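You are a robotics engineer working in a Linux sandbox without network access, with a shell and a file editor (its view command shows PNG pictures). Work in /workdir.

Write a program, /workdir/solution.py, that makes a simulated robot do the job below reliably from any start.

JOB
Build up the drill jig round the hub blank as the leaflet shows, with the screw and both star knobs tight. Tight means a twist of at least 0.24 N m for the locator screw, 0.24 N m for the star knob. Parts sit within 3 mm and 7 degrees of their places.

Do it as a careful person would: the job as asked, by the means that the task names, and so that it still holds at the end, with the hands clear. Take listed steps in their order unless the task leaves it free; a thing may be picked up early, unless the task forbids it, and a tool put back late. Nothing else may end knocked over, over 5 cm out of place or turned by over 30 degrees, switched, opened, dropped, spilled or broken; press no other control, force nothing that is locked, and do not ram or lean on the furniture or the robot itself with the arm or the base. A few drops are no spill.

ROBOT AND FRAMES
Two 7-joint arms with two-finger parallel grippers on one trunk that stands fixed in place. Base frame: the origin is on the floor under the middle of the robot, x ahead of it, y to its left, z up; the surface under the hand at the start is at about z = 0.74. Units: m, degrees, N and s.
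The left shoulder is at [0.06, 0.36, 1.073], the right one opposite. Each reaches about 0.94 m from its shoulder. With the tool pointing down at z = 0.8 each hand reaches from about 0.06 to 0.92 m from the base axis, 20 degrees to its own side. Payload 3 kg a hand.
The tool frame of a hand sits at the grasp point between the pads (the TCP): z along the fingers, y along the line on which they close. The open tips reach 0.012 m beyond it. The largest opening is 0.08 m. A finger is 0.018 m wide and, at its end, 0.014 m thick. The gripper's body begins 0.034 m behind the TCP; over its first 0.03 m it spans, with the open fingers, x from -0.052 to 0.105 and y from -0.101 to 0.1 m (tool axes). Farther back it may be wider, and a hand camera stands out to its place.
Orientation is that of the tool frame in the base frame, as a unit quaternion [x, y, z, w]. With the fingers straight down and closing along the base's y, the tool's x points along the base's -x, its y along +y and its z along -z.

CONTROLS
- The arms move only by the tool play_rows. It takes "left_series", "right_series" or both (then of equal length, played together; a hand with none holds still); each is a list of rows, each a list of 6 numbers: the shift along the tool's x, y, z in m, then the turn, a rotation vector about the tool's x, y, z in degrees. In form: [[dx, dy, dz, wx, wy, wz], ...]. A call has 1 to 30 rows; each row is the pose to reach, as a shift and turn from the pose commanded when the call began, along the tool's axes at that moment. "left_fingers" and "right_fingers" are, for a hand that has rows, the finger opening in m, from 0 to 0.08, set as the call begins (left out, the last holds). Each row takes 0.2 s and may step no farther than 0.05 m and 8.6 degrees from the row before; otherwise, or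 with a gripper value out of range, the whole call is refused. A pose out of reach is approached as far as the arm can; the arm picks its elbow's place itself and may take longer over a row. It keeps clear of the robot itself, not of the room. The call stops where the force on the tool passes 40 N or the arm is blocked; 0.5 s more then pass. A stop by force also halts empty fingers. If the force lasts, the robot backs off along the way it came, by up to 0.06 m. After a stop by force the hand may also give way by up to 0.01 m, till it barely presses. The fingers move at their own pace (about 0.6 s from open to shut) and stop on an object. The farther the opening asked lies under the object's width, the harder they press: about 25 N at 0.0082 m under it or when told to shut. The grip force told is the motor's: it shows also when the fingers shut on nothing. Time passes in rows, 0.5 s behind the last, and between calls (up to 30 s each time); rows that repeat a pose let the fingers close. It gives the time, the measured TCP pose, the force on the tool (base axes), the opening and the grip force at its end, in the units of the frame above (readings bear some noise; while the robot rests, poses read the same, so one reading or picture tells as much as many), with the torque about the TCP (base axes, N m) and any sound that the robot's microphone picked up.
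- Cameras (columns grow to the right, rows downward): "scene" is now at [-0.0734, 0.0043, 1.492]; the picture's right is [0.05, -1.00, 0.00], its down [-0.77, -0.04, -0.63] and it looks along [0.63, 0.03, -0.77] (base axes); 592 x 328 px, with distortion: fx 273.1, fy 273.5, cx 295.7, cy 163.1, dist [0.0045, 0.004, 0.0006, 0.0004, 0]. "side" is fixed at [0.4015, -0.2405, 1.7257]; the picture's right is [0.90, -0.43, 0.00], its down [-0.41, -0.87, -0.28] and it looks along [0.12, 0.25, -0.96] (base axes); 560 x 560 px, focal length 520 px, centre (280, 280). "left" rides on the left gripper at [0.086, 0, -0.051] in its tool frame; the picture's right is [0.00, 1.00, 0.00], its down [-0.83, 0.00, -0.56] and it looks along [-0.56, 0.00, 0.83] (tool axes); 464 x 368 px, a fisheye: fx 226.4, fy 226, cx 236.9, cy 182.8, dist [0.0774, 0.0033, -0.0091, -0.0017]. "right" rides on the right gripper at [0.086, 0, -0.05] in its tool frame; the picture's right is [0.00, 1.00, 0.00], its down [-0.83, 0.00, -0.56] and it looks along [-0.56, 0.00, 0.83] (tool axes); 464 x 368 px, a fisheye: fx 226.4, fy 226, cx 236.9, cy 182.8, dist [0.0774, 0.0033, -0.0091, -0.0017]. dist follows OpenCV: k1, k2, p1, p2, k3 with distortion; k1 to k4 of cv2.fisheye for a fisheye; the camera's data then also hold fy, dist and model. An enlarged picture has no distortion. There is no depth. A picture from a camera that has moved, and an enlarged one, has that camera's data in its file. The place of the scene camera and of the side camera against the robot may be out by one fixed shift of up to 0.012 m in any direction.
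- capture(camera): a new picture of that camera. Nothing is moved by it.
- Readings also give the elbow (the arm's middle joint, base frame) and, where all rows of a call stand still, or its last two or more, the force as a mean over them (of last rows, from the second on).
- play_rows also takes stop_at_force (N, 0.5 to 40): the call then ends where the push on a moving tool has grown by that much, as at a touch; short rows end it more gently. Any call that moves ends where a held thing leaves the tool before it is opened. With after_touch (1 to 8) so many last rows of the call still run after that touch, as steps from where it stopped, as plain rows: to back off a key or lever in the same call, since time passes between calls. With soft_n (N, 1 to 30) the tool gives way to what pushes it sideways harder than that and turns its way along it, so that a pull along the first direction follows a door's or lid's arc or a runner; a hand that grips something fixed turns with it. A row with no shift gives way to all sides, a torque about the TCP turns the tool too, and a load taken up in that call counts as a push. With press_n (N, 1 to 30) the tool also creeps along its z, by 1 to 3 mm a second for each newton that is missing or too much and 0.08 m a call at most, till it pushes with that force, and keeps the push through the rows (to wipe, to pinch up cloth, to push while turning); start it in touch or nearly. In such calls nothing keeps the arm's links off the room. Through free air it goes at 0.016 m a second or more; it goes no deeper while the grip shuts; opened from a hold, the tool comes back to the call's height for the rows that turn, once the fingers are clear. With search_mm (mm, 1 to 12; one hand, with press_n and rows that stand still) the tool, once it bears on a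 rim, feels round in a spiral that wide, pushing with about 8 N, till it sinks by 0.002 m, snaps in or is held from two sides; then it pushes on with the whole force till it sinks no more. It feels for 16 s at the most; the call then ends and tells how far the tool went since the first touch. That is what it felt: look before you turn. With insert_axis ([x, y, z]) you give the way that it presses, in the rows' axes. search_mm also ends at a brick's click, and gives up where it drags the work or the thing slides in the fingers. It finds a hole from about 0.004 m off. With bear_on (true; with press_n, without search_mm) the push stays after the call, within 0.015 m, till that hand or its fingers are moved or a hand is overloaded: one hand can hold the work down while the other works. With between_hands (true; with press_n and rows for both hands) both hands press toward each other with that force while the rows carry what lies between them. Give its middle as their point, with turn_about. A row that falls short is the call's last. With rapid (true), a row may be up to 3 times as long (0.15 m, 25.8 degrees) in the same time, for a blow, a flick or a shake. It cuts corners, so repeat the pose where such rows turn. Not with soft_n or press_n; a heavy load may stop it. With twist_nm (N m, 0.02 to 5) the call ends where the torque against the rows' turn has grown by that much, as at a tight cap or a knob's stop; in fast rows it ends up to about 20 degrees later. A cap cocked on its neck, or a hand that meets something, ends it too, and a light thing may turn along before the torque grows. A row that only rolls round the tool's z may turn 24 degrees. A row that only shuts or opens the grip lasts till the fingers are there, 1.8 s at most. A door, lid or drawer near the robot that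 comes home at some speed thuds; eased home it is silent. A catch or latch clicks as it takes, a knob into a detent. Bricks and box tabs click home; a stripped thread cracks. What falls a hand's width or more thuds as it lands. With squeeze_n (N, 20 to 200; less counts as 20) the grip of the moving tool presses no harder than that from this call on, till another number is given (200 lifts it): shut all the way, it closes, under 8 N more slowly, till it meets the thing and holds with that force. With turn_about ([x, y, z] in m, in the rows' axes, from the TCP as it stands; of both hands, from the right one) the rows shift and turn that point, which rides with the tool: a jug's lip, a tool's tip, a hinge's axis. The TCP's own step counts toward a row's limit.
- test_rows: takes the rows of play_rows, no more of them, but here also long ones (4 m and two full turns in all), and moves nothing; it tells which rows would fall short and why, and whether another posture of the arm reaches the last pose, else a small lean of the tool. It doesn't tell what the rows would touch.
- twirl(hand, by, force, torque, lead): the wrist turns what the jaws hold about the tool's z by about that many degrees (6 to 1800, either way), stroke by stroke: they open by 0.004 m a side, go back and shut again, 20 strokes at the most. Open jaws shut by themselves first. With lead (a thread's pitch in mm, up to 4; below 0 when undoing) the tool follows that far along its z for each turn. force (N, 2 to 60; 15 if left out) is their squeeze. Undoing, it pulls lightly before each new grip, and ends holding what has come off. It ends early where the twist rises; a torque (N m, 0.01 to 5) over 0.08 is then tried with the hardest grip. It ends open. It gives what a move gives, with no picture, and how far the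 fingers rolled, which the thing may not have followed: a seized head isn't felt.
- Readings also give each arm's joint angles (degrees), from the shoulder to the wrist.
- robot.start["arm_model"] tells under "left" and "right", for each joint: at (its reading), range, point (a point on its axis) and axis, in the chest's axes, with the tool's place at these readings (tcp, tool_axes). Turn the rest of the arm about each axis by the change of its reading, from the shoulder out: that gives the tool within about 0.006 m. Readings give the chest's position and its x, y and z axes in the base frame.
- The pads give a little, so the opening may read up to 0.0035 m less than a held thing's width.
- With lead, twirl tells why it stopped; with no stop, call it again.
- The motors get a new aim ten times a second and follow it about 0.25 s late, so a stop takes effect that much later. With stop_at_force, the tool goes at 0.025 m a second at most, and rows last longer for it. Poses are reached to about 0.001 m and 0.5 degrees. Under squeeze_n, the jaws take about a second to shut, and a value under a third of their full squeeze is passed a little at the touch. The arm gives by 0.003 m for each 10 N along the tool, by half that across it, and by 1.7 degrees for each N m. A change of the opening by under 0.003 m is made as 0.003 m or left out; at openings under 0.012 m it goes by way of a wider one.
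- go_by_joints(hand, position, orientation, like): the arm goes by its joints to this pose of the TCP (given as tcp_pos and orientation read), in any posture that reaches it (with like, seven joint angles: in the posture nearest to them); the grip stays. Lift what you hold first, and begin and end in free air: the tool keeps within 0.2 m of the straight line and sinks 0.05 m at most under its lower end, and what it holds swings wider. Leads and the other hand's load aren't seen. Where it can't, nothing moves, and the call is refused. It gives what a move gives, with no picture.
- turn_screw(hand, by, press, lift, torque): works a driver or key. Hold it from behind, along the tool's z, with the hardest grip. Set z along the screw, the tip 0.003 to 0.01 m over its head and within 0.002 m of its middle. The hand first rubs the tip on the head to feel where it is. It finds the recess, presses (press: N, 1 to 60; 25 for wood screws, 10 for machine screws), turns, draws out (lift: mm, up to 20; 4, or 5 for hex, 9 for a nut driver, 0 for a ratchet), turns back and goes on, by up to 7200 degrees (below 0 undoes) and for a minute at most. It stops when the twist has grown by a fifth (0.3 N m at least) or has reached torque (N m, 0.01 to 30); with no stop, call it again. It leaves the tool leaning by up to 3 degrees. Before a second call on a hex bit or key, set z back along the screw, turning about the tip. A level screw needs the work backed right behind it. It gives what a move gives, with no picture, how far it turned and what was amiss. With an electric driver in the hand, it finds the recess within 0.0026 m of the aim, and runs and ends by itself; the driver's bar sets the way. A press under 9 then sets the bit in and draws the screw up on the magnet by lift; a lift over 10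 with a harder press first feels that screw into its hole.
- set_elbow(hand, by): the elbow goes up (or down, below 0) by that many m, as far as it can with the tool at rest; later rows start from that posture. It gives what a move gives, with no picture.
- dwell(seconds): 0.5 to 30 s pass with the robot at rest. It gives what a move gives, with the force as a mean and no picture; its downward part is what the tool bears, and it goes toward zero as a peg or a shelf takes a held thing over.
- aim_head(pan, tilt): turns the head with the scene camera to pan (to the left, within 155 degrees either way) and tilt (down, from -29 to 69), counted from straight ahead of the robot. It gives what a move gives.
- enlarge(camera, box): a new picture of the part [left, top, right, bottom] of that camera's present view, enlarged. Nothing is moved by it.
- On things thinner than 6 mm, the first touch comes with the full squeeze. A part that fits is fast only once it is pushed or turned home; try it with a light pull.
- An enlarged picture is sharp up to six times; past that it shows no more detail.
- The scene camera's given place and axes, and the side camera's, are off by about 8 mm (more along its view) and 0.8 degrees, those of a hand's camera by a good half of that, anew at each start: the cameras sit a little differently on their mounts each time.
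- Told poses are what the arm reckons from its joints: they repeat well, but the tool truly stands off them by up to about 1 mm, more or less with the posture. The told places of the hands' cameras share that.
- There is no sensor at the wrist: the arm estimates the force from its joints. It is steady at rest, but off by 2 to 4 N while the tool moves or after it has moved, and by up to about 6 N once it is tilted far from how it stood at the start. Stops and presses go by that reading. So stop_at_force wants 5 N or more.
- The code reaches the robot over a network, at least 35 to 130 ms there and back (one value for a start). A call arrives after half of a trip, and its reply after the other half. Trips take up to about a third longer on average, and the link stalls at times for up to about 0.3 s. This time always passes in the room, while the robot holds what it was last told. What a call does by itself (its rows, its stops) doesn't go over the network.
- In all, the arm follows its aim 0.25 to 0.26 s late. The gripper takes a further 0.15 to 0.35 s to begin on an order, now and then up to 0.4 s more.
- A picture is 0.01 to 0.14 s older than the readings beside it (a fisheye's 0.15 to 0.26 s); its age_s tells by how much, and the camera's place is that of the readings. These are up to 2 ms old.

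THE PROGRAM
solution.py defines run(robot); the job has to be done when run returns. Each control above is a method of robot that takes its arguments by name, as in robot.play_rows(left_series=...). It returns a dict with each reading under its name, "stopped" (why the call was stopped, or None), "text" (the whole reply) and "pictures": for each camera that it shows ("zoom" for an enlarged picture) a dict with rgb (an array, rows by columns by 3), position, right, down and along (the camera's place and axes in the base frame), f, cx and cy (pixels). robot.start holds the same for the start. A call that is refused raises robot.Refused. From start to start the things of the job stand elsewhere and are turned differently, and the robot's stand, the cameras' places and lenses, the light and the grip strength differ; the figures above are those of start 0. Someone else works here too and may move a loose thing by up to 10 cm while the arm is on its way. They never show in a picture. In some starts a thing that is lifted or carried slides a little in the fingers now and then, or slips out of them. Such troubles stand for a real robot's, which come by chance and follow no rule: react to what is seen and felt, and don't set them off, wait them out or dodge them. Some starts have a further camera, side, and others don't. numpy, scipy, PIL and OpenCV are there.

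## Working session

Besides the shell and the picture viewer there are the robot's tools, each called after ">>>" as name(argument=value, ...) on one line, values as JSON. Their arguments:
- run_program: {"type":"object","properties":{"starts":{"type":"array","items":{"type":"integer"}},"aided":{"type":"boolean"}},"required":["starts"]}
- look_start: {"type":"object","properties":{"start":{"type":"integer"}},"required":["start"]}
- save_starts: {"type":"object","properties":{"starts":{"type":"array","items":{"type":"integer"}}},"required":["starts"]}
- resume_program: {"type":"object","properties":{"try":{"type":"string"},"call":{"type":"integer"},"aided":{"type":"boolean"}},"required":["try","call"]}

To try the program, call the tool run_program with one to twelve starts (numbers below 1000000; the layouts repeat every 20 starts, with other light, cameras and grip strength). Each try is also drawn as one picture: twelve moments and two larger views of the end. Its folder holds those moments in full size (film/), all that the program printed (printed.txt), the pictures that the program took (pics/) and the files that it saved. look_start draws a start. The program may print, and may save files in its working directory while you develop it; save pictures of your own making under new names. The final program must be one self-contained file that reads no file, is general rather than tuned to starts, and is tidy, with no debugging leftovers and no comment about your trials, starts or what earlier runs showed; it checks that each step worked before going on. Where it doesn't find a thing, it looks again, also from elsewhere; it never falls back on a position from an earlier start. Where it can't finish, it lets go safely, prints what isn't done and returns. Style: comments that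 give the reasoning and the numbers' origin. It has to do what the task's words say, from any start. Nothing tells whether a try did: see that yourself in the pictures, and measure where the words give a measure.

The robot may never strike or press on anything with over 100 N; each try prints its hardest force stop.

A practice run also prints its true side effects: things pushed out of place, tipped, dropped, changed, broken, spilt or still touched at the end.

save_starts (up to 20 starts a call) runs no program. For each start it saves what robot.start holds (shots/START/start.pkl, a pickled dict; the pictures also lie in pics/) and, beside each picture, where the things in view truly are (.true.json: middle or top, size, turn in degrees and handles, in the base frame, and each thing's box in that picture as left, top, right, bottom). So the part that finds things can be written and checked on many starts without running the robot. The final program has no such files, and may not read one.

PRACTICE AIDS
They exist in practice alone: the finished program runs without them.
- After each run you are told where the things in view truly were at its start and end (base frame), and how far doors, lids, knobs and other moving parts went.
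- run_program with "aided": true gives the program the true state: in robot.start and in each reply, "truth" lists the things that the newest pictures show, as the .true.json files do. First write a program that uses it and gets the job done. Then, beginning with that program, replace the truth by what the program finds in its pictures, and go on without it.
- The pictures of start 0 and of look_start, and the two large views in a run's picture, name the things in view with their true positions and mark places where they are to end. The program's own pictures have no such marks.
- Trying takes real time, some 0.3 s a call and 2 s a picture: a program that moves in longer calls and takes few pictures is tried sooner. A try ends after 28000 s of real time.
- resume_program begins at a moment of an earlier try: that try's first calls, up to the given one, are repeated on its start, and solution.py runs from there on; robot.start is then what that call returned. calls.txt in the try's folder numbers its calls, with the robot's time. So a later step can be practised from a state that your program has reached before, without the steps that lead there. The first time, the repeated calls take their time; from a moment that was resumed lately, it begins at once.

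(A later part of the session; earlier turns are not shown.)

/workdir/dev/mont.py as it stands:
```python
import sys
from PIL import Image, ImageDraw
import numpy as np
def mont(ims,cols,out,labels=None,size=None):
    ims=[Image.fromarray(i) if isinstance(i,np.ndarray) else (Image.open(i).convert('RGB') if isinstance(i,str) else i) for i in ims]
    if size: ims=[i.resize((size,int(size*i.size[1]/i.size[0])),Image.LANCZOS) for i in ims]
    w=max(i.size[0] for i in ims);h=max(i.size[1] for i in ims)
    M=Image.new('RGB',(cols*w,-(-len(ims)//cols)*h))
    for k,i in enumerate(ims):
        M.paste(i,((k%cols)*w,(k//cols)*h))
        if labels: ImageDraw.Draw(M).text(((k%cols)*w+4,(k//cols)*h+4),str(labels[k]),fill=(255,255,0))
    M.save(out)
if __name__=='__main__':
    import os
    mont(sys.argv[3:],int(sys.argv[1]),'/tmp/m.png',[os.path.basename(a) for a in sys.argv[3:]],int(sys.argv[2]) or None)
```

```bash
cd /workdir && cat src/30_vision.py src/40_arm.py
```

```text
# ---------------------------------------------------------------------------
# Pictures, and fitting shapes to their edges
# ---------------------------------------------------------------------------

def sample(image, pixels):
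    """Bilinear values of an image at pixels of any array shape; zero outside it."""
    flat = pixels.reshape(-1, 2).astype(np.float32)
    padded = np.resize(flat, (-(-len(flat) // 512), 512, 2))  # remap wants a modest width
    values = cv2.remap(image, padded, None, cv2.INTER_LINEAR)
    return values.reshape(padded.shape[0] * 512, -1)[:len(flat)].reshape(*pixels.shape[:-1], -1)


class Lens:
    """The geometry of one picture: a pinhole, or a fisheye by OpenCV's model."""

    def __init__(self, picture, pose):
        self.pose = pose
        self.focal = np.array([picture["f"], picture.get("fy", picture["f"])])
        self.centre = np.array([picture["cx"], picture["cy"]])
        self.size = np.array(picture["rgb"].shape[1::-1])
        self.bend = picture["dist"] if picture.get("model") == "fisheye" else None

    def project(self, points):
        local = self.pose.into(points)
        if self.bend is None:
            return local[..., :2] / np.maximum(local[..., 2:], 1e-3) * self.focal + self.centre
        angle = np.arctan2(length(local[..., :2]), local[..., 2])
        bent = angle * np.polyval([*self.bend[::-1], 1], angle ** 2)
        return unit(local[..., :2]) * bent[..., None] * self.focal + self.centre

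    def inside(self, pixels, margin=2):
        return ((pixels > margin) & (pixels < self.size - 1 - margin)).all(-1)

    def on_level(self, pixels, height):
        """Where the rays of an enlarged picture's pixels meet a level plane."""
        rays = np.c_[(np.reshape(pixels, (-1, 2)) - self.centre) / self.focal, np.ones(np.size(pixels) // 2)]
        rays = rays @ self.pose.axes.T
        return self.pose.pos + rays * (height - self.pose.pos[2]) / np.minimum(rays[:, 2:], -0.3)

    def pixel_size(self, point):
        return length(point - self.pose.pos) / self.focal[0]


class Area:
    """A rectangle of the bench, cut into square cells."""

    def __init__(self, low, high, cell):
        self.low, self.cell = np.array(low[:2]), cell
        self.shape = tuple(np.ceil((np.array(high[:2]) - self.low) / cell).astype(int))

    def place(self, cells, height):
        cells = np.asarray(cells)
        return np.concatenate([self.low + cells * self.cell, np.broadcast_to(height, cells.shape[:-1])[..., None]], -1)

    def points(self, height):
        return self.place(np.moveaxis(np.indices(self.shape), 0, -1), height)

    def cells(self, points):
        cells = np.round((points[:, :2] - self.low) / self.cell).astype(int)
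        return tuple(cells[((cells >= 0) & (cells < self.shape)).all(1)].T)


def told_camera(picture):
    axes = np.column_stack([picture["right"], picture["down"], picture["along"]])
    return Pose(picture["position"], Rotation.from_matrix(axes).as_matrix())


class View(Lens):
    """A hand camera's picture, with the camera's calibrated pose and the hand's pose and opening."""

    def __init__(self, picture, side, mount, tool, opening):
        self.side, self.told = side, told_camera(picture)
        super().__init__(picture, self.told @ mount)
        self.rgb, self.tool, self.opening = picture["rgb"], tool, opening
        self.blockers = []  # (shape, pose) of things known to stand in the picture
        # In the logarithm, edges on black parts count like those on bright ones.
        self.shade = np.log(self.rgb.astype(np.float32) + 20)
        self.fields = {}

    @cached_property
    def colours(self):
        """Warmth, greenness and lightness of each pixel against the bench top's, as logarithms.

        The colour cast changes from picture to picture. The bench top serves as
        the reference because it is the bluest large surface in sight.
        """
        logs = np.log(cv2.GaussianBlur(self.rgb.astype(np.float32), (0, 0), 1.2) + 8)
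        colours = logs @ np.array([[1, -0.5, 1 / 3], [0, 1, 1 / 3], [-1, -0.5, 1 / 3]], np.float32)
        some = colours[::4, ::4].reshape(-1, 3)
        bench = some[abs(some[:, 0] - np.percentile(some[:, 0], 12)) < 0.08]
        colours -= np.median(bench, 0)
        colours[self.rgb.min(2) > 245, :2] = 0.2, 0  # a burnt-out highlight has lost its hue: it counts as steel
        return colours

    @cached_property
    def fine_slopes(self):
        return self.slopes(1.0)

    def slopes(self, blur):
        smooth = cv2.GaussianBlur(self.shade, (0, 0), blur)
        return [cv2.Sobel(smooth, -1, *order, scale=blur / 8) for order in ((1, 0), (0, 1))]

    def from_above(self, image, area, height):
        """The image as it lies on a level plane, in the cells of an Area."""
        points = area.points(height)
        return sample(image, self.project(points)), self.shows(points.reshape(-1, 3)).reshape(area.shape)

    def edge_field(self, blur):
        """Per pixel the edge's doubled direction as a vector, whose length saturates at 1.

        Doubling makes dark-to-bright and bright-to-dark the same, as shiny
        parts need, and lets clutter average out to zero.
        """
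        blur = float(np.clip(2 ** (round(2 * np.log2(blur)) / 2), 0.7, 8))
        if blur not in self.fields:
            across, down = self.slopes(max(0.7, blur * 0.6))
            field = np.stack([(across ** 2 - down ** 2).mean(2), 2 * (across * down).mean(2)], 2)
            field /= length(field)[..., None] + 0.03 ** 2  # half value: a step of 8 % in brightness
            self.fields[blur] = cv2.GaussianBlur(field, (0, 0), blur * 0.5)
        return self.fields[blur]

    def shows(self, points, own=None):
        """Which points lie in the picture, hidden neither by the fingers nor by another shape."""
        seen = self.inside(self.project(points))
        for shape, pose in self.blockers:
            if shape is not own:
                seen &= ~shape.hides(pose.into(points), pose.into(self.pose.pos))
        local, eye = self.tool.into(points), self.tool.into(self.pose.pos)
        for low, high in hand_boxes(self.opening)[:7]:
            seen &= ~behind_box(local, eye, low - 0.5 * MM, high + 0.5 * MM)
        return seen

    def outline(self, shape, pose):
        """The shape's visible edge points (base frame), their pixels and their normals there."""
        points, tangents = shape.edges(pose.into(self.pose.pos))
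        points, tangents = pose.out(points), tangents @ pose.axes.T
        seen = self.shows(points, shape)
        points, tangents = points[seen], tangents[seen]
        pixels = self.project(points)
        along = unit(self.project(points + 0.1 * MM * tangents) - pixels)
        return points, pixels, along[:, ::-1] * [1, -1]


def agreement(views, shape, pose, shifts, slack):
    """How well the shape's edges match the views (0 to 1) at each shift, within `slack`."""
    total, count = np.zeros(len(shifts)), 0
    for view in views:
        points, _, normals = view.outline(shape, pose)
        if len(points):
            field = view.edge_field(slack / view.pixel_size(pose.pos))
            found = sample(field, view.project(points + shifts[:, None]))
            wanted = np.c_[normals[:, 0] ** 2 - normals[:, 1] ** 2, 2 * normals.prod(1)]
            total += (found * wanted).sum((1, 2))
            count += len(points)
    return total / max(count, 30)


def match(views, shape, pose, slack=0.3 * MM):
    return agreement(views, shape, pose, np.zeros((1, 3)), slack)[0]


def search(views, shape, poses, shifts, slack):
    """The best of the poses, each tried at all shifts."""
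    scores = np.array([agreement(views, shape, pose, shifts, slack) for pose in poses])
    which, where = np.unravel_index(scores.argmax(), scores.shape)
    return poses[which].moved(shifts[where])


def edge_gaps(view, shape, pose, reach):
    """Looks across each edge of the shape for the picture's edge.

    Gives the points, the direction in which each one's move shows in the
    picture, how far it has to move that way, and a weight.
    """
    points, pixels, normals = view.outline(shape, pose)
    if not len(points):
        return points, points, np.zeros(0), np.zeros(0)
    span = max(reach / view.pixel_size(pose.pos), 1.5)
    offsets = steps(1.5 * span, 0.5)
    spots = pixels[:, None] + offsets[:, None] * normals[:, None]
    across, down = (sample(slope, spots) for slope in view.fine_slopes)
    strength = length(across * normals[:, None, :1] + down * normals[:, None, 1:])
    peak = np.zeros_like(strength, bool)
    peak[:, 1:-1] = (strength[:, 1:-1] >= strength[:, :-2]) & (strength[:, 1:-1] > strength[:, 2:])
    merit = peak * strength / (strength + 0.1) * np.exp(-0.5 * (offsets / span) ** 2)
    rows, best = np.arange(len(points)), np.clip(merit.argmax(1), 1, len(offsets) - 2)
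    before, at, after = (strength[rows, best + k] for k in (-1, 0, 1))
    gap = offsets[best] + 0.25 * np.clip((before - after) / (before - 2 * at + after - 1e-9), -1, 1)
    # Pixels along the normal for a metre along each of the base's axes.
    rate = np.stack([((view.project(points + 0.1 * MM * axis) - pixels) * normals).sum(1)
                     for axis in np.eye(3)], 1) / (0.1 * MM)
    weight = peak[rows, best] * at ** 2 / (at ** 2 + 0.04 ** 2)
    return points, unit(rate), gap / length(rate), weight


def robust_step(design, gaps, weights, prior, drift, scale):
    """Least squares that discounts gaps over `scale`; `prior` holds the unknowns' deviations.

    Neighbouring edge points err together, so each counts as good to 0.5 mm only.
    """
    step = np.zeros(design.shape[1])
    for _ in range(6):
        trust = weights / (1 + ((gaps - design @ step) / scale) ** 2) / (0.5 * MM) ** 2
        step = np.linalg.solve((design.T * trust) @ design + np.diag(prior ** -2.0),
                               (design.T * trust) @ gaps - drift / prior ** 2)
    return step


def deviations(shift, rise, tilt, yaw):
    return np.r_[shift, shift, rise, np.radians([tilt, tilt, yaw])]


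def refine(views, shape, pose, prior, reach=1.2 * MM):
    """Shifts the shape, and turns it about its grip point, until its edges lie on the pictures' edges."""
    drift, pivot = np.zeros(6), Pose(UP * shape.grip)
    for span in np.geomspace(reach, 0.35 * MM, 5):
        found = [edge_gaps(view, shape, pose, span) for view in views]
        points, ways, gaps, weights = (np.concatenate(column) for column in zip(*found))
        design = np.c_[ways, np.cross(points - pose.out(pivot.pos), ways)]
        step = robust_step(design, gaps, weights, prior, drift, span / 2)
        pose, drift = (pose @ pivot).nudged(step) @ pivot.inverse(), drift + step
    return pose


def locate(views, shape, pose, reach, prior, yaws=(0,), plane=np.eye(3)):
    """Finds a shape whose place is known to within `reach` in a plane; gives its pose and its match."""
    step = np.clip(reach / 6, 0.5 * MM, 4 * MM)
    poses = [pose.spun(yaw, UP * shape.blob_height) for yaw in yaws]
    pose = search(views, shape, poses, grid(steps(reach, step), steps(reach, step), [0]) @ plane.T, step)
    pose = refine(views, shape, pose, prior, max(step, 1.2 * MM))
    return pose, match(views, shape, pose)


def fit_mount(views, fits, jig):
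    """The camera's offset on its mount, and the jig's pose, from the jig as fitted in each view alone."""
    marks = np.array([*BASE.holes, *(stud + UP * BASE.height for stud in BASE.studs)])
    seen = [view.project(fit.out(marks)) for view, fit in zip(views, fits)]
    prior = np.r_[[5 * MM] * 3, np.radians([0.5] * 3), deviations(0.02, 0.02, 0.4, 10)]

    def unpack(values):
        return Pose(np.zeros(3)).nudged(values[:6]), jig.nudged(values[6:])

    def errors(values):
        mount, pose = unpack(values)
        gaps = []
        for view, pixels in zip(views, seen):
            view.pose = view.told @ mount
            gaps.append((view.project(pose.out(marks)) - pixels) * view.pixel_size(pose.pos))
        return np.r_[np.ravel(gaps) / (0.3 * MM), values / prior]

    best = least_squares(errors, np.zeros(12), x_scale=prior, loss="soft_l1").x
    return *unpack(best), np.sqrt(np.mean(errors(best)[:-12] ** 2)) * 0.3 * MM


def hand_boxes(opening):
    """The hand as boxes (low corner, high corner) in the tool frame: fingers first, then the rest."""
    half = opening / 2 / MM
    boxes = []
    for width, inner, outer, back, front in ((9, 0.5, 14, -7, 12), (10, 5, 20, -16, -7),
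                                             (10.5, 6, 27, -34, -16)):
        boxes += [((-width, half + inner, back), (width, half + outer, front)),
                  ((-width, -half - outer, back), (width, -half - inner, front))]
    boxes += [((-23, -101, -100), (23, 101, -34)),  # body
              ((-52, -17, -100), (-23, 17, -48)),  # the small box on its back
              ((23, -17, -100), (106, 17, -48)),  # camera and its arm
              ((-48, -105, -300), (48, 105, -100))]  # wrist, with its handle and cable
    return np.array(boxes) * MM


# ---------------------------------------------------------------------------
# One arm with its gripper and camera
# ---------------------------------------------------------------------------

class Trouble(Exception):
    """A step did not work as planned."""


def hand_axes(yaw, lean=np.zeros(3)):
    """The tool's axes: pointing down, turned by `yaw`, then leant by a level rotation vector."""
    return turn(lean) @ spin(yaw) @ DOWN


class Arm:
    def __init__(self, robot, side):
        self.robot, self.side = robot, side
        self.sign = 1 if side == "left" else -1
        self.model = robot.start["arm_model"][side]
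        self.shoulder = np.add(robot.start["chest position"], self.model["point"][0])
        self.parking = Pose([0.35, self.sign * 0.5, 1.05], DOWN)  # clear of the work and of the other arm
        self.read(robot.start)
        self.aim = self.pose  # rows count from the pose last commanded
        self.held = None  # a Thing, with its pose in the tool frame
        self.rest = None  # the resting pose in which that thing can be set down
        self.lens_picture = robot.start["pictures"][side]
        self.told_mount = self.pose.inverse() @ told_camera(self.lens_picture)
        self.mount = Pose(np.zeros(3))  # the true camera in the frame of the told one

    def read(self, reply):
        self.pose = Pose(reply[self.side + "_tcp_pos"],
                         Rotation.from_quat(reply[self.side + "_orientation"]).as_matrix())
        self.opening = reply[self.side + "_width"]
        self.force = np.array(reply[self.side + "_force"])
        self.joints = np.array(reply[self.side + "_joint angles"])
        return reply

    def middle_yaw(self, pos):
        """The yaw at which the last joint (-209 to 119 degrees) is in the middle of its range."""
        return heading(pos - self.shoulder) - self.sign * 45

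    def spare_reach(self, tool):
        """How much farther the elbow could stretch at this pose.

        The wrist's centre lies 0.21 behind the TCP and 0.088 beside the tool's
        axis, and gets at most 0.719 away from the shoulder.
        """
        shoulder = tool.into(self.shoulder) + [0, 0, 0.21]
        return 0.719 - np.hypot(length(shoulder[:2]) - 0.088, shoulder[2])

    def within_reach(self, tool):
        """The pose, drawn towards the shoulder as far as it has to be."""
        lacking = max(20 * MM - self.spare_reach(tool), 0)
        return tool.moved(lacking * unit((self.shoulder - tool.pos) * [1, 1, 0]))

    @property
    def parked(self):
        return self.aim.matches(self.parking, 20 * MM, 10)

    def coordinates(self, pose):
        """Place, lean and yaw. Going straight in these never winds the wrist through its stop."""
        lean = swing(-UP, pose.axis)
        middle = self.middle_yaw(pose.pos)
        yaw = heading((lean.T @ pose.axes @ DOWN)[:, 0])
        return np.r_[pose.pos, turn_vector(lean), middle + wrap(yaw - middle)]

    def rows(self, poses):
        return [[*self.aim.into(pose.pos).tolist(), *turn_vector(self.aim.axes.T @ pose.axes).tolist()]
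                for pose in poses]

    def play(self, poses, fingers=None, **options):
        options[self.side + "_series"] = self.rows(poses)
        if fingers is not None:
            options[self.side + "_fingers"] = float(np.clip(fingers, 0, 0.08))
        reply = self.read(self.robot.play_rows(**options))
        # The robot does not tell its commanded pose, and stops and feeling moves change it. So the
        # reckoned one is drawn towards the measured one: gently while the gap is no more than the
        # joints' sticking (under 1 mm and half a degree), else all the way.
        shift = self.pose.pos - poses[-1].pos
        twist = turn_vector(self.pose.axes @ poses[-1].axes.T)
        self.aim = poses[-1].nudged(np.r_[shift * (1 if length(shift) > MM else 0.35),
                                          np.radians(twist) * (1 if length(twist) > 0.6 else 0.35)])
        return reply

    def work(self, control, **options):
        """Runs one of the robot's own routines, which leaves the hand where it ends."""
        reply = self.read(control(hand=self.side, **options))
        self.aim = self.pose
        return reply

    def path(self, start, goal, stride):
        """Rows from start to goal that speed up and slow down over two rows each."""
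        first, change = self.coordinates(start), self.coordinates(goal) - self.coordinates(start)
        upright = max(length(first[3:6]), length(first[3:6] + change[3:6])) < 1
        if upright and length(change[:3]) < MM:
            turning = abs(change[6]) / 20  # a pure roll may take 24 degrees a row, any other turn 8.6
        else:
            turning = (length(change[3:6]) + abs(change[6])) / 8.2
        need = max(length(change[:3]) / stride, turning)
        paces = np.ones(max(1, int(np.ceil(need))))
        if length(change[:3]) > 20 * MM and stride > 10 * MM:
            paces = np.r_[0.4, paces[1:], 0.45, 0.15]
        places = first + np.cumsum(paces / paces.sum())[:, None] * change
        return [Pose(place[:3], hand_axes(place[6], place[3:6])) for place in places]

    def go(self, *goals, stride=0.048, rest=0, fingers=None, **options):
        """Moves through the goals; gives why the move was stopped, or None."""
        poses = []
        for goal in goals:
            start = poses[-1] if poses else self.aim
            if goal is goals[-1] and not poses or not start.matches(goal):
                poses += self.path(start, goal, stride)
        poses += poses[-1:] * rest
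        while poses:
            # A call takes 30 rows, and a rotation vector is unique below half a turn only.
            near = [length(turn_vector(self.aim.axes.T @ pose.axes)) < 150 for pose in poses[:30]]
            count = (near + [False]).index(False)
            stopped = self.play(poses[:count], fingers, **options)["stopped"]
            if stopped or not self.pose.matches(poses[count - 1], 8 * MM, 4):
                return stopped or "the pose is out of reach"
            poses, fingers = poses[count:], None
        return None

    def move(self, *goals, **options):
        """A move through free air."""
        stopped = self.go(*goals, **options)
        if stopped:
            raise Trouble(f"the {self.side} arm was stopped: {stopped}")

    def gap_to(self, goal):
        return length(self.pose.pos - goal.pos)

    def settle(self, goal):
        """A short move, repeated until the joints' sticking has left less than 0.4 mm sideways."""
        for _ in range(3):
            self.move(goal, stride=2 * MM, rest=1)
            if length((self.pose.pos - goal.pos)[:2]) < 0.4 * MM:
                return

    def search(self):
        """Has the robot feel round for the hole that the held thing has just missed."""
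        self.play([self.aim] * 2, press_n=10, search_mm=3)
        self.aim = self.pose

    def grip(self, opening):
        self.play([self.aim], fingers=opening)

    def seize(self, part, width):
        """Shuts the fingers on a part that stands between them."""
        hold = self.pose.inverse() @ part.pose
        hold.pos[1] = 0  # the pads centre it
        self.grip(0)
        self.held = Thing(part.shape, hold)
        if not -3.5 * MM < self.opening - width < 2 * MM:  # the pads give by up to 3.5 mm
            self.let_go()
            raise Trouble(f"the fingers did not close on the {part.shape.name}")

    def holds(self):
        return self.opening > 2.5 * MM

    def check_hold(self):
        if not self.holds():
            raise Trouble(f"the {self.held.shape.name} has slipped out of the fingers")

    def let_go(self):
        self.grip(self.held.shape.opening)
        self.held = None

    def tool_for(self, pose):
        """The tool's pose that brings the held thing to this one."""
        return pose @ self.held.pose.inverse()

    def see_held(self):
        """Measures the held thing again, as it may have slid down or turned between the pads."""
        self.check_hold()
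        shape, hold = self.held
        views = [self.look(self.pose.out(self.held.middle), max(2 * shape.radius, shape.height) + 40 * MM)]
        fits = []
        # One view cannot tell a shift along its ray, so a freer fit has to match clearly better.
        for slide, sway, handicap in ((0, 0, 0), (7 * MM, 0, 0.05), (7 * MM, 24, 0.2)):
            poses = [self.pose @ Pose(np.zeros(3), turn([0, pitch, 0])) @ hold for pitch in steps(sway, 3)]
            pose = search(views, shape, poses, -(steps(slide, 0.5 * MM) + 0.8 * slide)[:, None] * UP, 0.6 * MM)
            pose = refine(views, shape, pose, deviations(0.5 * MM, 0.5 * MM + slide / 7, shape.sway + sway / 12, 2))
            fits.append((match(views, shape, pose) - handicap, pose))
        pose = self.pose.inverse() @ max(fits, key=lambda fit: fit[0])[1]
        # On a short part so small a tilt cannot be told for sure, and only its foot counts.
        if shape is not KEY and pose.axis @ hold.axis > np.cos(np.radians(1.5)):
            pose = Pose(pose.pos, swing(pose.axis, hold.axis) @ pose.axes)
        self.held.pose = pose

    def look(self, point, span):
        """An enlarged picture, `span` wide at the point."""
        lens = Lens(self.lens_picture, self.pose @ self.told_mount @ self.mount)
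        half = np.clip(span / 2 / lens.pixel_size(point), 36, 180)  # 36: it is sharp up to six times
        centre = np.clip(lens.project(np.array(point)), half, lens.size - half)
        return self.enlarge(np.r_[centre - half, centre + half].round().astype(int).tolist())

    def enlarge(self, box):
        picture = self.robot.enlarge(camera=self.side, box=box)["pictures"]["zoom"]
        return View(picture, self.side, self.mount, self.pose, self.opening)
```

```bash
cd /workdir && cat src/50_bench.py; cat dev/core.py
```

```text
# ---------------------------------------------------------------------------
# What is where on the bench
# ---------------------------------------------------------------------------

TRAY = 15 * MM  # the height of the wooden tray beside the jig
# Ranges of warmth, greenness and lightness against the bench top (see View.colours).
PAINTS = {
    "bench": ((-0.1, -0.06, -1.2), (0.06, 0.06, 0.6)),
    "steel": ((0.09, -0.06, -0.25), (0.36, 0.07, 9)),
    "black": ((0.04, -0.1, -9), (0.36, 0.04, -0.2)),
    "blue": ((-9, -0.1, -9), (-0.18, 0.1, 9)),
    "brass": ((0.5, 0.15, -9), (9, 9, 9)),
    "red": ((0.5, -9, -9), (9, -0.18, 9)),
    "yellow": ((0.8, 0.3, -9), (9, 9, 9)),
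    "green": ((-9, 0.12, -9), (0.5, 9, 9)),
    "wood": ((0.45, -0.1, -9), (1.4, 0.22, 9)),
}


def painted(colours, paint):
    low, high = PAINTS[paint]
    return ((colours > low) & (colours < high)).all(-1)


def blobs(views, paint, height, smallest, largest):
    """Places, at this height, of the patches of a paint whose width lies between the bounds."""
    places = []
    for view in views:
        mask = cv2.morphologyEx(painted(view.colours, paint).astype(np.uint8), cv2.MORPH_OPEN, np.ones((3, 3)))
        _, _, stats, centres = cv2.connectedComponentsWithStats(mask)
        for stat, place in zip(stats[1:], view.on_level(centres[1:], height)):
            width = np.sqrt(stat[cv2.CC_STAT_AREA] * 4 / np.pi) * view.pixel_size(place)
            if smallest < width < largest and all(length(place - other) > smallest / 2 for other in places):
                places.append(place)
    return places


def paint_share(views, paint, points, own=None):
    """How many of the points that the views show have this paint."""
    hits = [painted(sample(view.colours, view.project(points)), paint)[view.shows(points, own)] for view in views]
    return np.concatenate(hits).sum() / max(sum(map(len, hits)), 10)


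class Thing:
    """A shape at the place where it was last seen or put."""

    def __init__(self, shape, pose):
        self.shape, self.pose = shape, pose

    def __iter__(self):
        return iter((self.shape, self.pose))

    @property
    def middle(self):
        return self.pose.out(UP * self.shape.height / 2)

    @property
    def rest(self):
        """That of its shape's resting poses which comes nearest."""
        return min(self.shape.rests, key=lambda rest: abs(rest.tilt - self.pose.tilt))

    @property
    def foot(self):
        """The point of the floor under its painted patch."""
        return self.pose.out(UP * self.shape.blob_height) - self.rest.out(UP * self.shape.blob_height)

    def skin(self):
        return self.pose.out(self.shape.back() if self.pose.lying else self.shape.skin())

    def gap_to(self, point, floor=0):
        """How far the point is, seen from above, from what of the thing rises over a level."""
        skin = self.skin()
        return length((skin - point)[skin[:, 2] > floor + 3 * MM, :2]).min(initial=1.0)


def nearest_views(views, pose, shape):
    """Up to four views of the place, all by one arm: the two arms disagree by up to 3 mm."""
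    views = [view for view in views if view.shows(pose.out([UP * shape.height / 2, UP * shape.height])).all()]
    views.sort(key=lambda view: view.pixel_size(pose.pos))
    return max(([view for view in views[:5] if view.side == side][:4] for side in ("left", "right")), key=len)


def sightings(views, shape, rest, floor, wanted):
    """Where the shape seems to rest in this way on a floor (level, paint, thing or None), as (score, Thing)."""
    height, ground, owner = floor
    if owner and ground == shape.paint:  # steel on steel makes no patch, so every place is tried
        places = owner.pose.out(grid(steps(0.06, 20 * MM), steps(0.08, 20 * MM), [0]))
    else:
        places = blobs(views, shape.paint, height + rest.out(UP * shape.blob_height)[2],
                       0.8 * shape.radius, 4.5 * shape.radius)
    around = ring(max(shape.radius, shape.blob_height * rest.lying) + 8 * MM, 0)[0]
    for place in places:
        place = np.r_[place[:2], height]
        part = Thing(shape, rest.moved(place))
        seeing = nearest_views(views, part.pose, shape)
        if not seeing or not wanted(place) or owner and owner.gap_to(place) > 5 * MM:
            continue
        # The leaflet's drawings look like parts, but they have no such floor round them.
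        if paint_share(seeing, ground, place + around) > 0.15:
            part.pose = locate(seeing, shape, part.pose, 12 * MM, deviations(5 * MM, 2 * MM, 0.01, 10),
                               shape.looks(rest))[0]
            colour = min(paint_share(seeing, shape.paint, part.skin(), shape) / 0.6, 1)
            yield match(seeing, shape, part.pose, 0.7 * MM) * colour, part


def identify(views, missing, known, inside):
    """Finds the missing shapes: the best sightings that no other thing explains."""
    def vacant(place):
        return inside(place) and all(thing.gap_to(place, place[2]) > 6 * MM for thing in [*known, *found])

    found, missing = [], list(missing)
    # Large things go first, since their bores and knobs look like small parts.
    for large in (True, False):
        options, low = [], [(TABLE, "bench", None), (TABLE + 5 * MM, "wood", None)]  # in the tray's holes, or on card
        raised = [(TABLE + TRAY, "wood", None)] + [(thing.pose.pos[2] + thing.shape.deck, thing.shape.paint, thing)
                                                   for thing in [*known, *found] if thing.shape.deck]
        # What does not plainly stand on the bench may have fallen over, or onto something.
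        for rests, floors, least in ((slice(1), low, 0.5), (slice(1, None), low, 0.5), (slice(None), raised, 0.3)):
            for shape in dict.fromkeys(shape for shape in missing if (shape.radius > 30 * MM) == large):
                for rest, floor in itertools.product(shape.rests[rests], floors):
                    options += sightings(views, shape, rest, floor, vacant)
            for score, thing in sorted(options, key=lambda option: -option[0]):
                if score > least and thing.shape in missing and vacant(thing.foot):
                    found.append(thing)
                    missing.remove(thing.shape)
    return found


class Bench:
    """A map of the bare bench top, and of the room that the things left unnamed may take up."""

    def __init__(self, views, middle, things):
        self.area = area = Area(middle - [0.45, 0.55, 0], middle + [0.3, 0.5, 0], 4 * MM)
        bare = wood = looks = 0
        for view in views:
            colours, seen = view.from_above(view.colours, area, TABLE)
            bare, wood = bare + (painted(colours, "bench") & seen), wood + (painted(colours, "wood") & seen)
            looks = looks + seen
        # Taller things hide the bench beside them in most views, so a third of the votes is enough.
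        bare, wood = bare > 0.3 * looks, ndimage.binary_opening(wood > 0.5 * looks, np.ones((3, 3)))
        beside = np.broadcast_to(bare.mean(0) < 0.1, area.shape)  # beyond the bench's side edge
        floor = ~np.maximum.accumulate(ndimage.binary_opening(bare), 0) & ~beside  # before its front edge
        named = self.footprints(thing for thing in things if thing.shape is not KEY) & ~wood
        taken = ndimage.binary_opening(~(bare | floor | named) | beside, np.ones((4, 4)))
        self.bare = ~taken & ~floor
        # The tallest block is 40 mm high. What reaches farther than 60 mm from the bare
        # bench is a neighbour's place, or a leaflet that leans back by 21 degrees or more.
        remote = ndimage.distance_transform_edt(taken) * area.cell > 60 * MM
        heights = np.where(remote, 0.15, np.where(wood, TRAY, 41 * MM) * (taken & ~beside))
        labels = ndimage.label(ndimage.binary_opening(taken & ~wood & ~beside, np.ones((3, 3))))[0]
        leaflets = np.isin(labels, labels[remote]) & (labels > 0)
        ramps = np.cumsum(leaflets, 0) * area.cell / np.tan(np.radians(21))
        heights[leaflets] = np.minimum(ramps[leaflets], 0.27)
        self.tops = area.points(TABLE + heights)[heights > 0]

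    def footprints(self, things):
        covered = np.zeros(self.area.shape, bool)
        for thing in things:
            covered[self.area.cells(thing.skin())] = True
        return ndimage.binary_dilation(covered, np.ones((5, 5)))

    def free_spots(self, things, wanted):
        """Among the wanted places, those with the most bare bench round them."""
        room = ndimage.distance_transform_edt(self.bare & ~self.footprints(things))[::5, ::5]
        places = self.area.points(TABLE)[::5, ::5]
        room = np.minimum(room * wanted(places) * self.area.cell, 0.1)
        places = places[room >= 0.8 * room.max()]
        return places[::-(-len(places) // 10)]  # ten at most

    def rule_out(self, place):
        self.bare &= length((self.area.points(TABLE) - place)[..., :2]) > 30 * MM

import glob,pickle,sys
sys.path.insert(0,'/workdir/dev')
for _f in sorted(glob.glob('/workdir/src/*.py')): exec(compile(open(_f).read(),_f,'exec'))
from mont import mont
np.set_printoptions(suppress=True,linewidth=200,precision=4)
def draw(view,items,scale=1):
    im=cv2.resize(view.rgb,None,fx=scale,fy=scale,interpolation=cv2.INTER_CUBIC).copy()
    for shape,pose in items:
        for u in view.outline(shape,pose)[1]:
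            cv2.circle(im,tuple(np.round(((u+0.5)*scale-0.5)*16).astype(int)),16,(0,255,0) if getattr(shape,'paint','')!='steel' else (255,0,0),-1,cv2.LINE_AA,4)
    return im
def ortho(view,c,z,half,px):
    s=np.arange(-half,half,px); X,Y=np.meshgrid(-s,-s,indexing='ij')
    P=np.stack([c[0]+X,c[1]+Y,np.full_like(X,z)],-1)
    return sample(view.rgb,view.project(P))
def pack(v,tag=''):
    return dict(tag=tag,side=v.side,pic=dict(rgb=v.rgb,position=v.told.pos,right=v.told.axes[:,0],down=v.told.axes[:,1],along=v.told.axes[:,2],f=v.focal[0],fy=v.focal[1],cx=v.centre[0],cy=v.centre[1],dist=v.bend,model='fisheye' if v.bend is not None else None),tool=(v.tool.pos,v.tool.axes),opening=v.opening,mount=((v.told.inverse()@v.pose).pos,(v.told.inverse()@v.pose).axes))
def unpack(d,mount=None):
    v=View(d['pic'],d.get('side','left'),mount or Pose(*d['mount']),Pose(*d['tool']),d['opening']); v.tag=d['tag']; return v
NOTES=[]
def note(tag,views,things,fit):
    """dev only: overlay pictures"""
    import os
    os.makedirs('ov',exist_ok=True)
    for v in views:
        n=len(NOTES); NOTES.append(pack(v,tag))
        NOTES[-1]['things']=[(t.shape.name,t.pose.pos,t.pose.axes) for t in things]
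        NOTES[-1]['blockers']=[(t.shape.name,t.pose.pos,t.pose.axes) for t in v.blockers]
        pickle.dump(NOTES[-1],open(f'ov/{n:03d}.pkl','wb'))
        cv2.imwrite(f'ov/{n:03d}_{tag}.jpg',draw(v,things)[...,::-1])
        print(f'   [{n}] {tag} fit {fit:.2f}',[(t.pose.pos.round(4).tolist(),round(t.pose.yaw,1)) for t in things])
SHAPES={s.name:s for s in list(globals().values()) if isinstance(s,Shape)}
def layout_of(robot):
    T=pickle.load(open('/workdir/alltruth.pkl','rb'))
    now=np.array([t['centre'] for t in robot.start['truth']])
    return min(T,key=lambda k:np.linalg.norm(now[:,None]-np.array([t['centre'] for t in T[k]]),axis=2).min(1).sum()),T
def load_notes(run):
    out=[]
    for f in sorted(glob.glob(f'/workdir/runs/{run}/ov/*.pkl')):
        d=pickle.load(open(f,'rb')); v=unpack(d)
        v.things=[Thing(SHAPES[n],Pose(p,a)) for n,p,a in d['things']]
        v.blockers=[Thing(SHAPES[n],Pose(p,a)) for n,p,a in d['blockers']]
        v.n=int(f[-7:-4]); out.append(v)
    return out
def bright(im,g=0.6): return (255*(im/255.)**g).astype(np.uint8)
class Timed:
    """dev only: real time per control, and the non-reading lines of replies"""
    def __init__(s,r): s.r=r; s.start=r.start; s.Refused=r.Refused; s.T={}; s.last=None; s.t=0
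    def __getattr__(s,n):
        import time
        def f(**k):
            t=time.time(); rep=getattr(s.r,n)(**k); e=s.T.setdefault(n,[0,0]); e[0]+=1; e[1]+=time.time()-t
            if n in('twirl','turn_screw') or k.get('search_mm') or k.get('press_n') or (rep.get('stopped') and 'as much as was asked' not in rep['stopped']) or 'sound' in rep.get('text','') or 'short' in rep.get('text','') or 'reach' in rep.get('text',''):
                import re
                print('   >>',n,rep.get('t'),rep.get('stopped'),'|',' / '.join(l for l in rep['text'].split('\n') if not re.match(r'(left_|right_|chest|t:|head pan)',l))[:700])
            s.t=rep.get('t',s.t)
            if 'truth' in rep: s.last=rep['truth']
            return rep
        return f
def load_start(s):
    f=glob.glob(f'/workdir/runs/00[89]_start{100+s}/views.pkl')[0]
    return [unpack(d) for d in pickle.load(open(f,'rb'))]
def load_cal(s):
    M=pickle.load(open('/workdir/dev/mounts.pkl','rb')); V=load_start(s)
    for v in V:
        side=v.tag.split()[0] if ' ' in v.tag else 'left'
        v.side=side; v.pose=v.told@Pose(*M[s,side][:2])
    return V,Pose(*M[s,'right'][2:])
def truth_things(s):
    T=pickle.load(open('/workdir/alltruth.pkl','rb'))
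    return [Thing(SHAPES[t['name']],Pose([*t['centre'][:2],t['foot_top_z'][0]],spin(t['yaw']+(90 if t['name'] in('jig base','bush plate') else 0)))) for t in T[s%20]]
def found_things(s):
    return [Thing(SHAPES[n],Pose(p,a)) for n,p,a in pickle.load(open('/workdir/dev/found.pkl','rb'))[s]]
class Pk(pickle.Pickler):
    def persistent_id(s,o):
        if isinstance(o,type) and globals().get(o.__name__) is o and o.__module__==Pose.__module__: return ('c',o.__name__)
        if isinstance(o,Shape): return ('s',o.name)
        if isinstance(o,Timed): return ('r',)
def load_job(path,robot):
    class U(pickle.Unpickler):
        def persistent_load(s,p): return globals()[p[1]] if p[0]=='c' else SHAPES[p[1]] if p[0]=='s' else robot
    return U(open(path,'rb')).load()
def dev_run(robot,body):
    """dev only: log to a file, overlay every match outside the surveys"""
    import time,traceback,os
    global match,identify
    out=sys.stdout; sys.stdout=open('log.txt','w',buffering=1); t0=time.time()
    robot=Timed(robot); m0,i0=match,identify; quiet=[0]; last=[None]
    def m(views,shape,pose,slack=0.3*MM):
        f=m0(views,shape,pose,slack)
        if not quiet[0] and views:
            note(sys._getframe(2 if sys._getframe(1).f_code.co_name=='locate' else 1).f_code.co_name,views[-1:],[Thing(shape,pose)],f)
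        return f
    def i(views,missing,*a,**k):
        quiet[0]+=1
        pickle.dump([pack(v,'survey') for v in views],open(f'survey{len(NOTES):03d}.pkl','wb'))
        try: r=i0(views,missing,*a,**k)
        finally: quiet[0]-=1
        print(f'   identified {len(r)} of {len(missing)}',[(t.shape.name[:9],*t.middle.round(3).tolist(),round(t.pose.tilt)) for t in r]); return r
    match,identify=m,i
    def trace(cls,name,before=None,after=None):
        f0=getattr(cls,name)
        def f(*a,**k):
            if before: before(*a,**k)
            r=f0(*a,**k)
            if after: after(r,*a,**k)
            return r
        f.__name__=name
        setattr(cls,name,f)
    def at(job,action,*a):
        n=sum(v[0] for v in robot.T.values()); print('==',action.__name__,*[x.shape.name for x in a if hasattr(x,'shape')],'call',n,'t',robot.t)
        os.makedirs('state',exist_ok=True); Pk(open(f'state/{n:03d}.pkl','wb')).dump(job)
    trace(Job,'attempt',at)
    trace(Job,'pick',lambda j,arm,part,tool:print(f'   pick {arm.side} {part.shape.name} at {part.middle} tilt {part.pose.tilt:.0f} hand {arm.coordinates(part.pose@tool)[3:].round()} cost {j.best_grasp(part,j.done)[0]:.1f}'))
    trace(Job,'set_down',lambda j,arm:print('   set down',arm.held.shape.name),lambda r,j,arm:print('   set down at',j.loose[-1].pose.pos))
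    trace(Job,'hand_over',lambda j,arm:print('   hand over',arm.held.shape.name),lambda r,j,arm:print('   handed over',[a.joints for a in j.arms]))
    trace(Job,'calibrate',None,lambda r,j,arm:print('   calibrated',arm.side,r))
    trace(Job,'lower',None,lambda r,j,arm,goal,e:print('   down',(arm.pose.pos-goal.pos)/MM,arm.force))
    trace(Job,'screw_down',None,lambda r,j,arm,s,goal:print('   turned to',(arm.pose.pos-goal.pos)/MM))
    trace(Job,'inspect',None,lambda r,j,arm,s:print('   seat',r and (r.pose.pos-s.pose.pos)/MM))
    trace(Arm,'search',lambda a:print('   search from',a.pose.pos))
    trace(Arm,'seize',None,lambda r,a,p,w:print('   seized',a.held.pose.pos/MM,round(a.held.pose.tilt,1),a.opening))
    trace(Arm,'see_held',None,lambda r,a:print('   held',a.held.pose.pos/MM,round(a.held.pose.tilt,1),a.opening))
    try: body(robot)
    except Exception: traceback.print_exc(file=sys.stdout)
    print('real',time.time()-t0,robot.T)
    sys.stdout=out
    print(''.join(l for l in open('log.txt') if l.startswith(('Setback','Traceback','Not done','The jig')))[:1200])
```

```bash
cd /workdir && sed -n 1,300p src/60_job.py
```

```text
# ---------------------------------------------------------------------------
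# The leaflet's steps, and the ways to take hold of a part
# ---------------------------------------------------------------------------

TRAVEL = TABLE + 0.245  # at this TCP height the hand's body passes over the 0.27 high leaflet
WIDE_VIEW = [100, 0, 374, 274]  # the part of a hand camera's picture that shows the bench below it
TIGHT = 0.45  # N m: the 0.24 asked for, plus the 0.2 by which the wrist's torque reading may be off


class Step(Thing):
    """A part in its seat, which is given in the frame of the jig's base or of the key's block.

    `host` is the step whose part guides it in, `entry` how far over its seat it first meets
    that part, and `thread` how far over its seat it has to be turned from, by `lead` mm a turn.
    """

    def __init__(self, shape, place=(0, 0), height=0, host=None, entry=0, thread=0, lead=0):
        self.shape, self.seat, self.host = shape, Pose([*place[:2], height * MM]), host
        self.entry, self.thread, self.lead = entry * MM, thread * MM, lead
        self.ground, self.frame = host.ground if host else self, None
        self.yaws = shape.seat_yaws
        self.begun = False

    @property
    def pose(self):
        return self.ground.frame @ self.seat

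    @pose.setter
    def pose(self, seen):
        self.ground.frame = Pose(seen.pos, spin(seen.yaw)) @ self.seat.inverse()


def leaflet_steps():
    """The steps in the leaflet's order; the heights (mm) were measured by touch."""
    base, middle = Step(BASE), (0, 0)
    locator = Step(LOCATOR, middle, 17, base, entry=3)
    plate = Step(PLATE, middle, 62, base, entry=24.4)
    return [base, locator,
            Step(SCREW, middle, 8.7, locator, entry=35.3, thread=6.3, lead=1.25),
            *(Step(BUTTON, hole, 11, base, entry=9) for hole in BASE.holes),
            Step(HUB, middle, 29.5, base, entry=14.5),
            *(Step(SLEEVE, stud, 20, base, entry=66.4) for stud in BASE.studs),
            plate,
            *(Step(KNOB, stud, 74, plate, entry=12.4, thread=11, lead=1.5) for stud in BASE.studs),
            *(Step(LARGE_BUSH, hole, 62, plate, entry=12) for hole in PLATE.large_holes),
            *(Step(SMALL_BUSH, hole, 62, plate, entry=12) for hole in PLATE.small_holes)]


def grasp(shape, yaw, pitch=0):
    """The tool in an upright part's frame; pitched, it stays higher by what its tips' corners dip."""
    angle = np.radians(pitch)
    dip = (12 * np.cos(angle) + 9 * abs(np.sin(angle)) - 12) * MM
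    return Pose(UP * (shape.grip + dip), hand_axes(yaw) @ turn([0, pitch, 0]))


def grasps(part, pitch):
    """The tool's poses, in the part's frame, for taking it as it rests with the hand pitched so."""
    shape, rest = part.shape, part.rest
    if not rest.tilt:
        return [grasp(shape, yaw, pitch) for yaw in shape.grip_yaws] if pitch in shape.pitches else []
    tools, pad = [], grid([-9, 9], [0], [-7, 12]) * MM
    body = np.vstack([grid(*box.T) for box in hand_boxes(0)[6:]])
    for yaw in range(0, 360, 10) if rest.tilt > 150 else (90, -90):
        tool = Pose(np.zeros(3), rest.axes.T @ hand_axes(yaw) @ turn([0, pitch, 0]))
        # A fallen part is mostly taken by its stem, with the pads ending just short of its usual grip.
        span = tool.out(pad)[:, 2]
        tool = tool.raised(shape.grip - 12 * MM - span.min() if by_top(tool) else shape.stem_end - span.max())
        # Where the tips would come within 1.5 mm of the bench, the hand stays higher.
        lacking = max(1.5 * MM - (rest @ tool).out(pad)[:, 2].min(), 0) / max(rest.axes[2, 1], 0.5)
        tool = tool.moved([0, lacking, 0])
        if lacking < 10.5 * MM and (rest @ tool).out(body)[:, 2].min() > 3 * MM:
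            tools.append(tool)
    return tools


def by_top(hold):
    """Whether a part is held from its top, so that the hand can stand it upright."""
    return hold.tilt > 145


def ready(hold):
    """Whether a part is held straight from its top, as fitting it needs."""
    return hold.tilt > 174


def passable(hold):
    """Whether a part is held by its stem with its top clear of the hand's body and camera."""
    return hold.tilt < 96 and hold.axis[0] < 0.1


def clearance(tool, opening, points):
    """The least gap between the points and the hand on its way along its axis to this pose."""
    local = tool.into(points)
    local = local[(local[:, 2] < 11.5 * MM) & (length(local[:, :2]) < 0.13), None]
    low, high = hand_boxes(opening).transpose(1, 0, 2)
    gaps = np.maximum(low - local, local - high)
    gaps[..., 2] = local[..., 2] - high[:, 2]
    return gaps.max(2).min(initial=1.0)


def blind(tool, points):
    """Whether points stand between the TCP and the hand's camera, 86 mm beside and 51 mm behind it."""
    x, y, z = tool.into(points).T
    return ((abs(y) < 10 * MM) & (0 < x) & (x < 86 * MM) & (z < 5 * MM - 0.6 * x)).any()


def backed_off(tool, distance):
    """Back along the tool's axis, but straight up where it leans only to right a held part."""
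    return tool.moved(distance * (UP if tool.tilt > 174 else -tool.axis))


def overhead(tool, height=TRAVEL):
    """The pose at travelling height from which the hand comes straight to this one."""
    return backed_off(tool, max(height - tool.pos[2], 0) / max(-tool.axis[2], 0.5))


# ---------------------------------------------------------------------------
# The job
# ---------------------------------------------------------------------------

class Job:
    def __init__(self, robot):
        self.robot = robot
        self.arms = [Arm(robot, "left"), Arm(robot, "right")]
        self.steps = leaflet_steps()
        self.base, self.done = self.steps[0], self.steps[:1]  # the base is there from the start
        self.rack = Step(KEY, host=Step(BLOCK), entry=32.5)
        self.rack.yaws = (0,)  # the key goes back the way it stood
        self.bench = None
        self.loose = []  # the key and the parts that are not yet built in
        self.stale = True  # whether the bench has to be surveyed again
        self.surveys = 0
        self.bumps = []  # poses of the tool at which something went wrong
        self.tasks = [("find the jig's base", self.find_jig), ("make room round the jig", self.make_room)]
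        for step in self.steps[1:]:
            self.tasks.append((f"fit the {step.shape.name}", self.fit, step))
            if step.shape is SCREW:
                self.tasks += [("tighten the locator screw", self.tighten, step), ("put the key back", self.return_key)]

    # -- Moving about -------------------------------------------------------

    def other(self, arm):
        return self.arms[arm is self.arms[0]]

    def park(self, arm):
        if not arm.parked:
            arm.move(overhead(arm.aim), arm.parking)

    def travel(self, arm, goal, fingers=None):
        """Up, across and down to the goal, with the other arm out of the way."""
        self.park(self.other(arm))
        arm.move(overhead(arm.aim), overhead(goal), goal, rest=1, fingers=fingers)

    def carry(self, arm, goal):
        """Travels slowly and low, so that a part that slips out does not bounce or roll far."""
        self.park(self.other(arm))
        lowest = TABLE + KEY.height + 12 * MM + arm.held.pose.pos[2]  # the key is the job's tallest thing
        for height in np.linspace(lowest, TRAVEL, 4):
            ends = overhead(arm.aim, height), overhead(goal, height)
            if all(clearance(tool, 0.05, self.bench.tops) > 20 * MM for tool in arm.path(*ends, 20 * MM)):
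                break
        arm.move(*ends, goal, stride=25 * MM, rest=1)

    def obstacles(self, things, place):
        points = np.vstack([self.bench.tops, *(thing.skin() for thing in things)])
        return points[length((points - place)[:, :2]) < 0.22]

    def cost(self, arm, tool, opening, points):
        """How awkward a pose is; one unit counts like a millimetre less room for the hand."""
        wrist = abs(arm.coordinates(tool)[6] - arm.middle_yaw(tool.pos))
        spare = min(arm.spare_reach(tool), arm.spare_reach(overhead(tool)))
        if wrist > 150 or spare < 10 * MM:
            return np.inf
        tight = max(10 - clearance(tool, opening, points) / MM, 0)
        if tight > 10 and clearance(backed_off(tool, 70 * MM), opening, points) < 0:
            return np.inf  # up to there the hand moves fast, and not by feel
        bumps = sum(tool.matches(bump, 30 * MM, 35) for bump in self.bumps)
        return tight + max(tight - 6, 0) + wrist / 60 + max(3 - spare / 0.03, 0) + 15 * bumps

    # -- Looking round ------------------------------------------------------

    def find_jig(self):
        """Finds the base by its green recess, then calibrates both hand cameras on it."""
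        arm = self.arms[0]
        for lookout in ((0.55, 0.03), (0.55, -0.12), (0.55, 0.2), (0.68, 0.03), (0.45, 0.03)):
            self.travel(arm, Pose([*lookout, 1.05], DOWN))
            views = [arm.enlarge(WIDE_VIEW)]
            fits = [locate(views, BASE, Pose([*place[:2], TABLE]), 9 * MM, deviations(5 * MM, 8 * MM, 0.3, 4),
                           steps(90, 4) + half_turn)
                    for place in blobs(views, "green", TABLE + 18 * MM, 10 * MM, 35 * MM) for half_turn in (0, 180)]
            pose, fit = max(fits, key=lambda option: option[1], default=(None, 0))
            if fit > 0.45:
                self.base.pose = pose
                if all(self.calibrate(each) for each in self.arms[::-1]):
                    return
        raise Trouble("the jig's base was not found")

    def calibrate(self, arm):
        """Views the base from six sides, which tells how the camera really sits on the hand."""
        base, views, fits = self.base.pose, [], []
        for yaw, back, height, lean in ((20, 0.04, 0.15, 0), (-60, 0.04, 0.15, 0), (-150, 0.04, 0.15, 0),
                                        (-90, 0, 0.17, -20), (-90, 0.02, 0.17, 22), (-30, 0, 0.22, 0)):
            axes = hand_axes(arm.sign * yaw)
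            goal = arm.within_reach(Pose(base.pos + UP * height - back * axes[:, 0], axes @ turn([0, lean, 0])))
            if views:
                arm.move(goal, rest=1)
            else:
                self.travel(arm, goal)
            views.append(arm.look(base.pos + UP * 0.03, 0.22))
            fits.append(locate(views[-1:], BASE, base, 20 * MM, deviations(10 * MM, 8 * MM, 0.5, 3))[0])
        mount, base, error = fit_mount(views, fits, base)
        if error < 0.7 * MM:
            arm.mount, self.base.pose = mount, base
        return error < 0.7 * MM

    def on_bench(self, place):
        """Whether a place belongs to this job's stretch of the bench, not to a neighbour's."""
        ahead, left, _ = place - self.base.pose.pos
        return -0.35 < ahead < 0.27 and -0.48 < left < 0.4

    def survey(self):
        """Pictures the whole bench, each time from other places, and finds what is not yet built in."""
        middle = self.base.pose.pos + level(0.03, 137 * self.surveys) * (self.surveys > 0)
        self.surveys += 1
        views = []
        for arm in sorted(self.arms, key=lambda arm: abs(arm.aim.pos[1])):
            near, far = (0.02, 0.21) if arm.sign > 0 else (-0.14, -0.33)
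            for ahead, left in ((0.05, near), (0.05, far), (-0.09, far), (-0.09, near), (-0.23, near), (-0.23, far)):
                self.travel(arm, arm.within_reach(overhead(Pose(middle + [ahead, left, 0], DOWN))), fingers=0.08)
                views.append(arm.enlarge(WIDE_VIEW))
                views[-1].blockers = self.done[1:]
        missing = [KEY] + [step.shape for step in self.steps if step not in self.done]
        self.loose, self.stale = identify(views, missing, self.done, self.on_bench), False
        if self.bench is None:
            self.bench = Bench(views, self.base.pose.pos, self.done + self.loose)

    def see_host(self, views, host, reach):
        """Brings the jig's or the block's pose up to date from the part that the next one goes into."""
        pose, fit = locate(views, host.shape, host.pose, reach, deviations(3 * MM, 2 * MM, 0.2, 0.5))
        if fit > 0.25:
            host.pose = pose
        return fit > 0.25

    def find_again(self, arm, ground):
        """Seeks the base or the block from higher up, as far round as someone may have pushed it."""
        arm.move(overhead(arm.aim), rest=1)
        pose, fit = locate([arm.look(ground.middle, 0.4)], ground.shape, ground.pose, 0.11,
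                           deviations(5 * MM, MM, 0.01, 5), steps(45, 5))
        if fit > 0.35:
            ground.pose = pose

    # -- Picking up and setting down ----------------------------------------

    def can_fit(self, arm, shape):
        """Whether the arm reaches the seat that the next part of this shape goes to."""
        step = next((step for step in self.steps[len(self.done):] if step.shape is shape), self.base)
        return arm.spare_reach(overhead(Pose(step.pose.pos, DOWN))) > 15 * MM

    def best_grasp(self, part, built):
        """The least awkward way to take a part, as (cost, arm, the tool in the part's frame)."""
        points = self.obstacles([thing for thing in built + self.loose if thing is not part], part.pose.pos)
        options = [(np.inf, None, None)]
        for pitch in Shape.pitches:
            if min(option[0] for option in options) < 4:
                break
            for arm, tool in itertools.product(self.arms, grasps(part, pitch)):
                hold, goal = tool.inverse(), part.pose @ tool
                # Unless it can be fitted or handed over like this, it has to be set down and taken again.
                direct = ready(hold) and self.can_fit(arm, part.shape) or passable(hold)
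                cost = self.cost(arm, goal, part.shape.opening, points) + 2 * blind(goal, points)
                options.append((cost + 4 * (not direct) + abs(pitch) / 10, arm, tool))
        return min(options, key=lambda option: option[0])

    def look_closely(self, arm, part):
        """Sees just where and how the part rests; gives the view, or None if it rests otherwise than thought."""
        shape, rest = part.shape, part.rest
        views = [arm.look(part.middle, max(2 * shape.radius, shape.height * bool(rest.tilt)) + 44 * MM)]
        options = []
        for other in shape.rests:
            pose = part.pose if other is rest else other.moved(part.foot)
            pose, fit = locate(views, shape, pose, 9 * MM, deviations(5 * MM, 0.1 * MM, 0.01, 5), shape.looks(other))
            options.append((fit - (other is not rest) * (0.03 if rest.tilt else 0.1), pose))  # parts seldom fall
        fit, pose = max(options, key=lambda option: option[0])
        if fit < 0.25:
            raise Trouble(f"the {shape.name} is not where it was")
        as_thought, part.pose = pose.matches(part.pose, 0.1, 12), pose
        return views[0] if as_thought else None

    def close_in(self, arm, part, tool, view, in_air=False):
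        """From 70 mm away, where `view` was taken, brings the fingers round the part by sight, and shuts them."""
        shape, views = part.shape, [view]
        rise, tilt, plane = (3 * MM, 1, part.pose.axes) if in_air else (0.1 * MM, 0.01, np.eye(3))
        for gap, reach in ((25 * MM, 3 * MM), (0, 2 * MM)):
            goal = backed_off(part.pose @ tool, gap)
            if arm.go(goal, stride=5 * MM, rest=1, stop_at_force=10) and arm.gap_to(goal) > 2 * MM:
                raise Trouble(f"the hand met something on its way to the {shape.name}")
            view = arm.look(part.middle, max(2 * shape.radius, shape.height * bool(part.rest.tilt)) + 30 * MM)
            pose, fit = locate([view], shape, part.pose, reach, deviations(5 * MM, rise, tilt, 5), plane=plane)
            if fit > 0.25:
                views.append(view)
```

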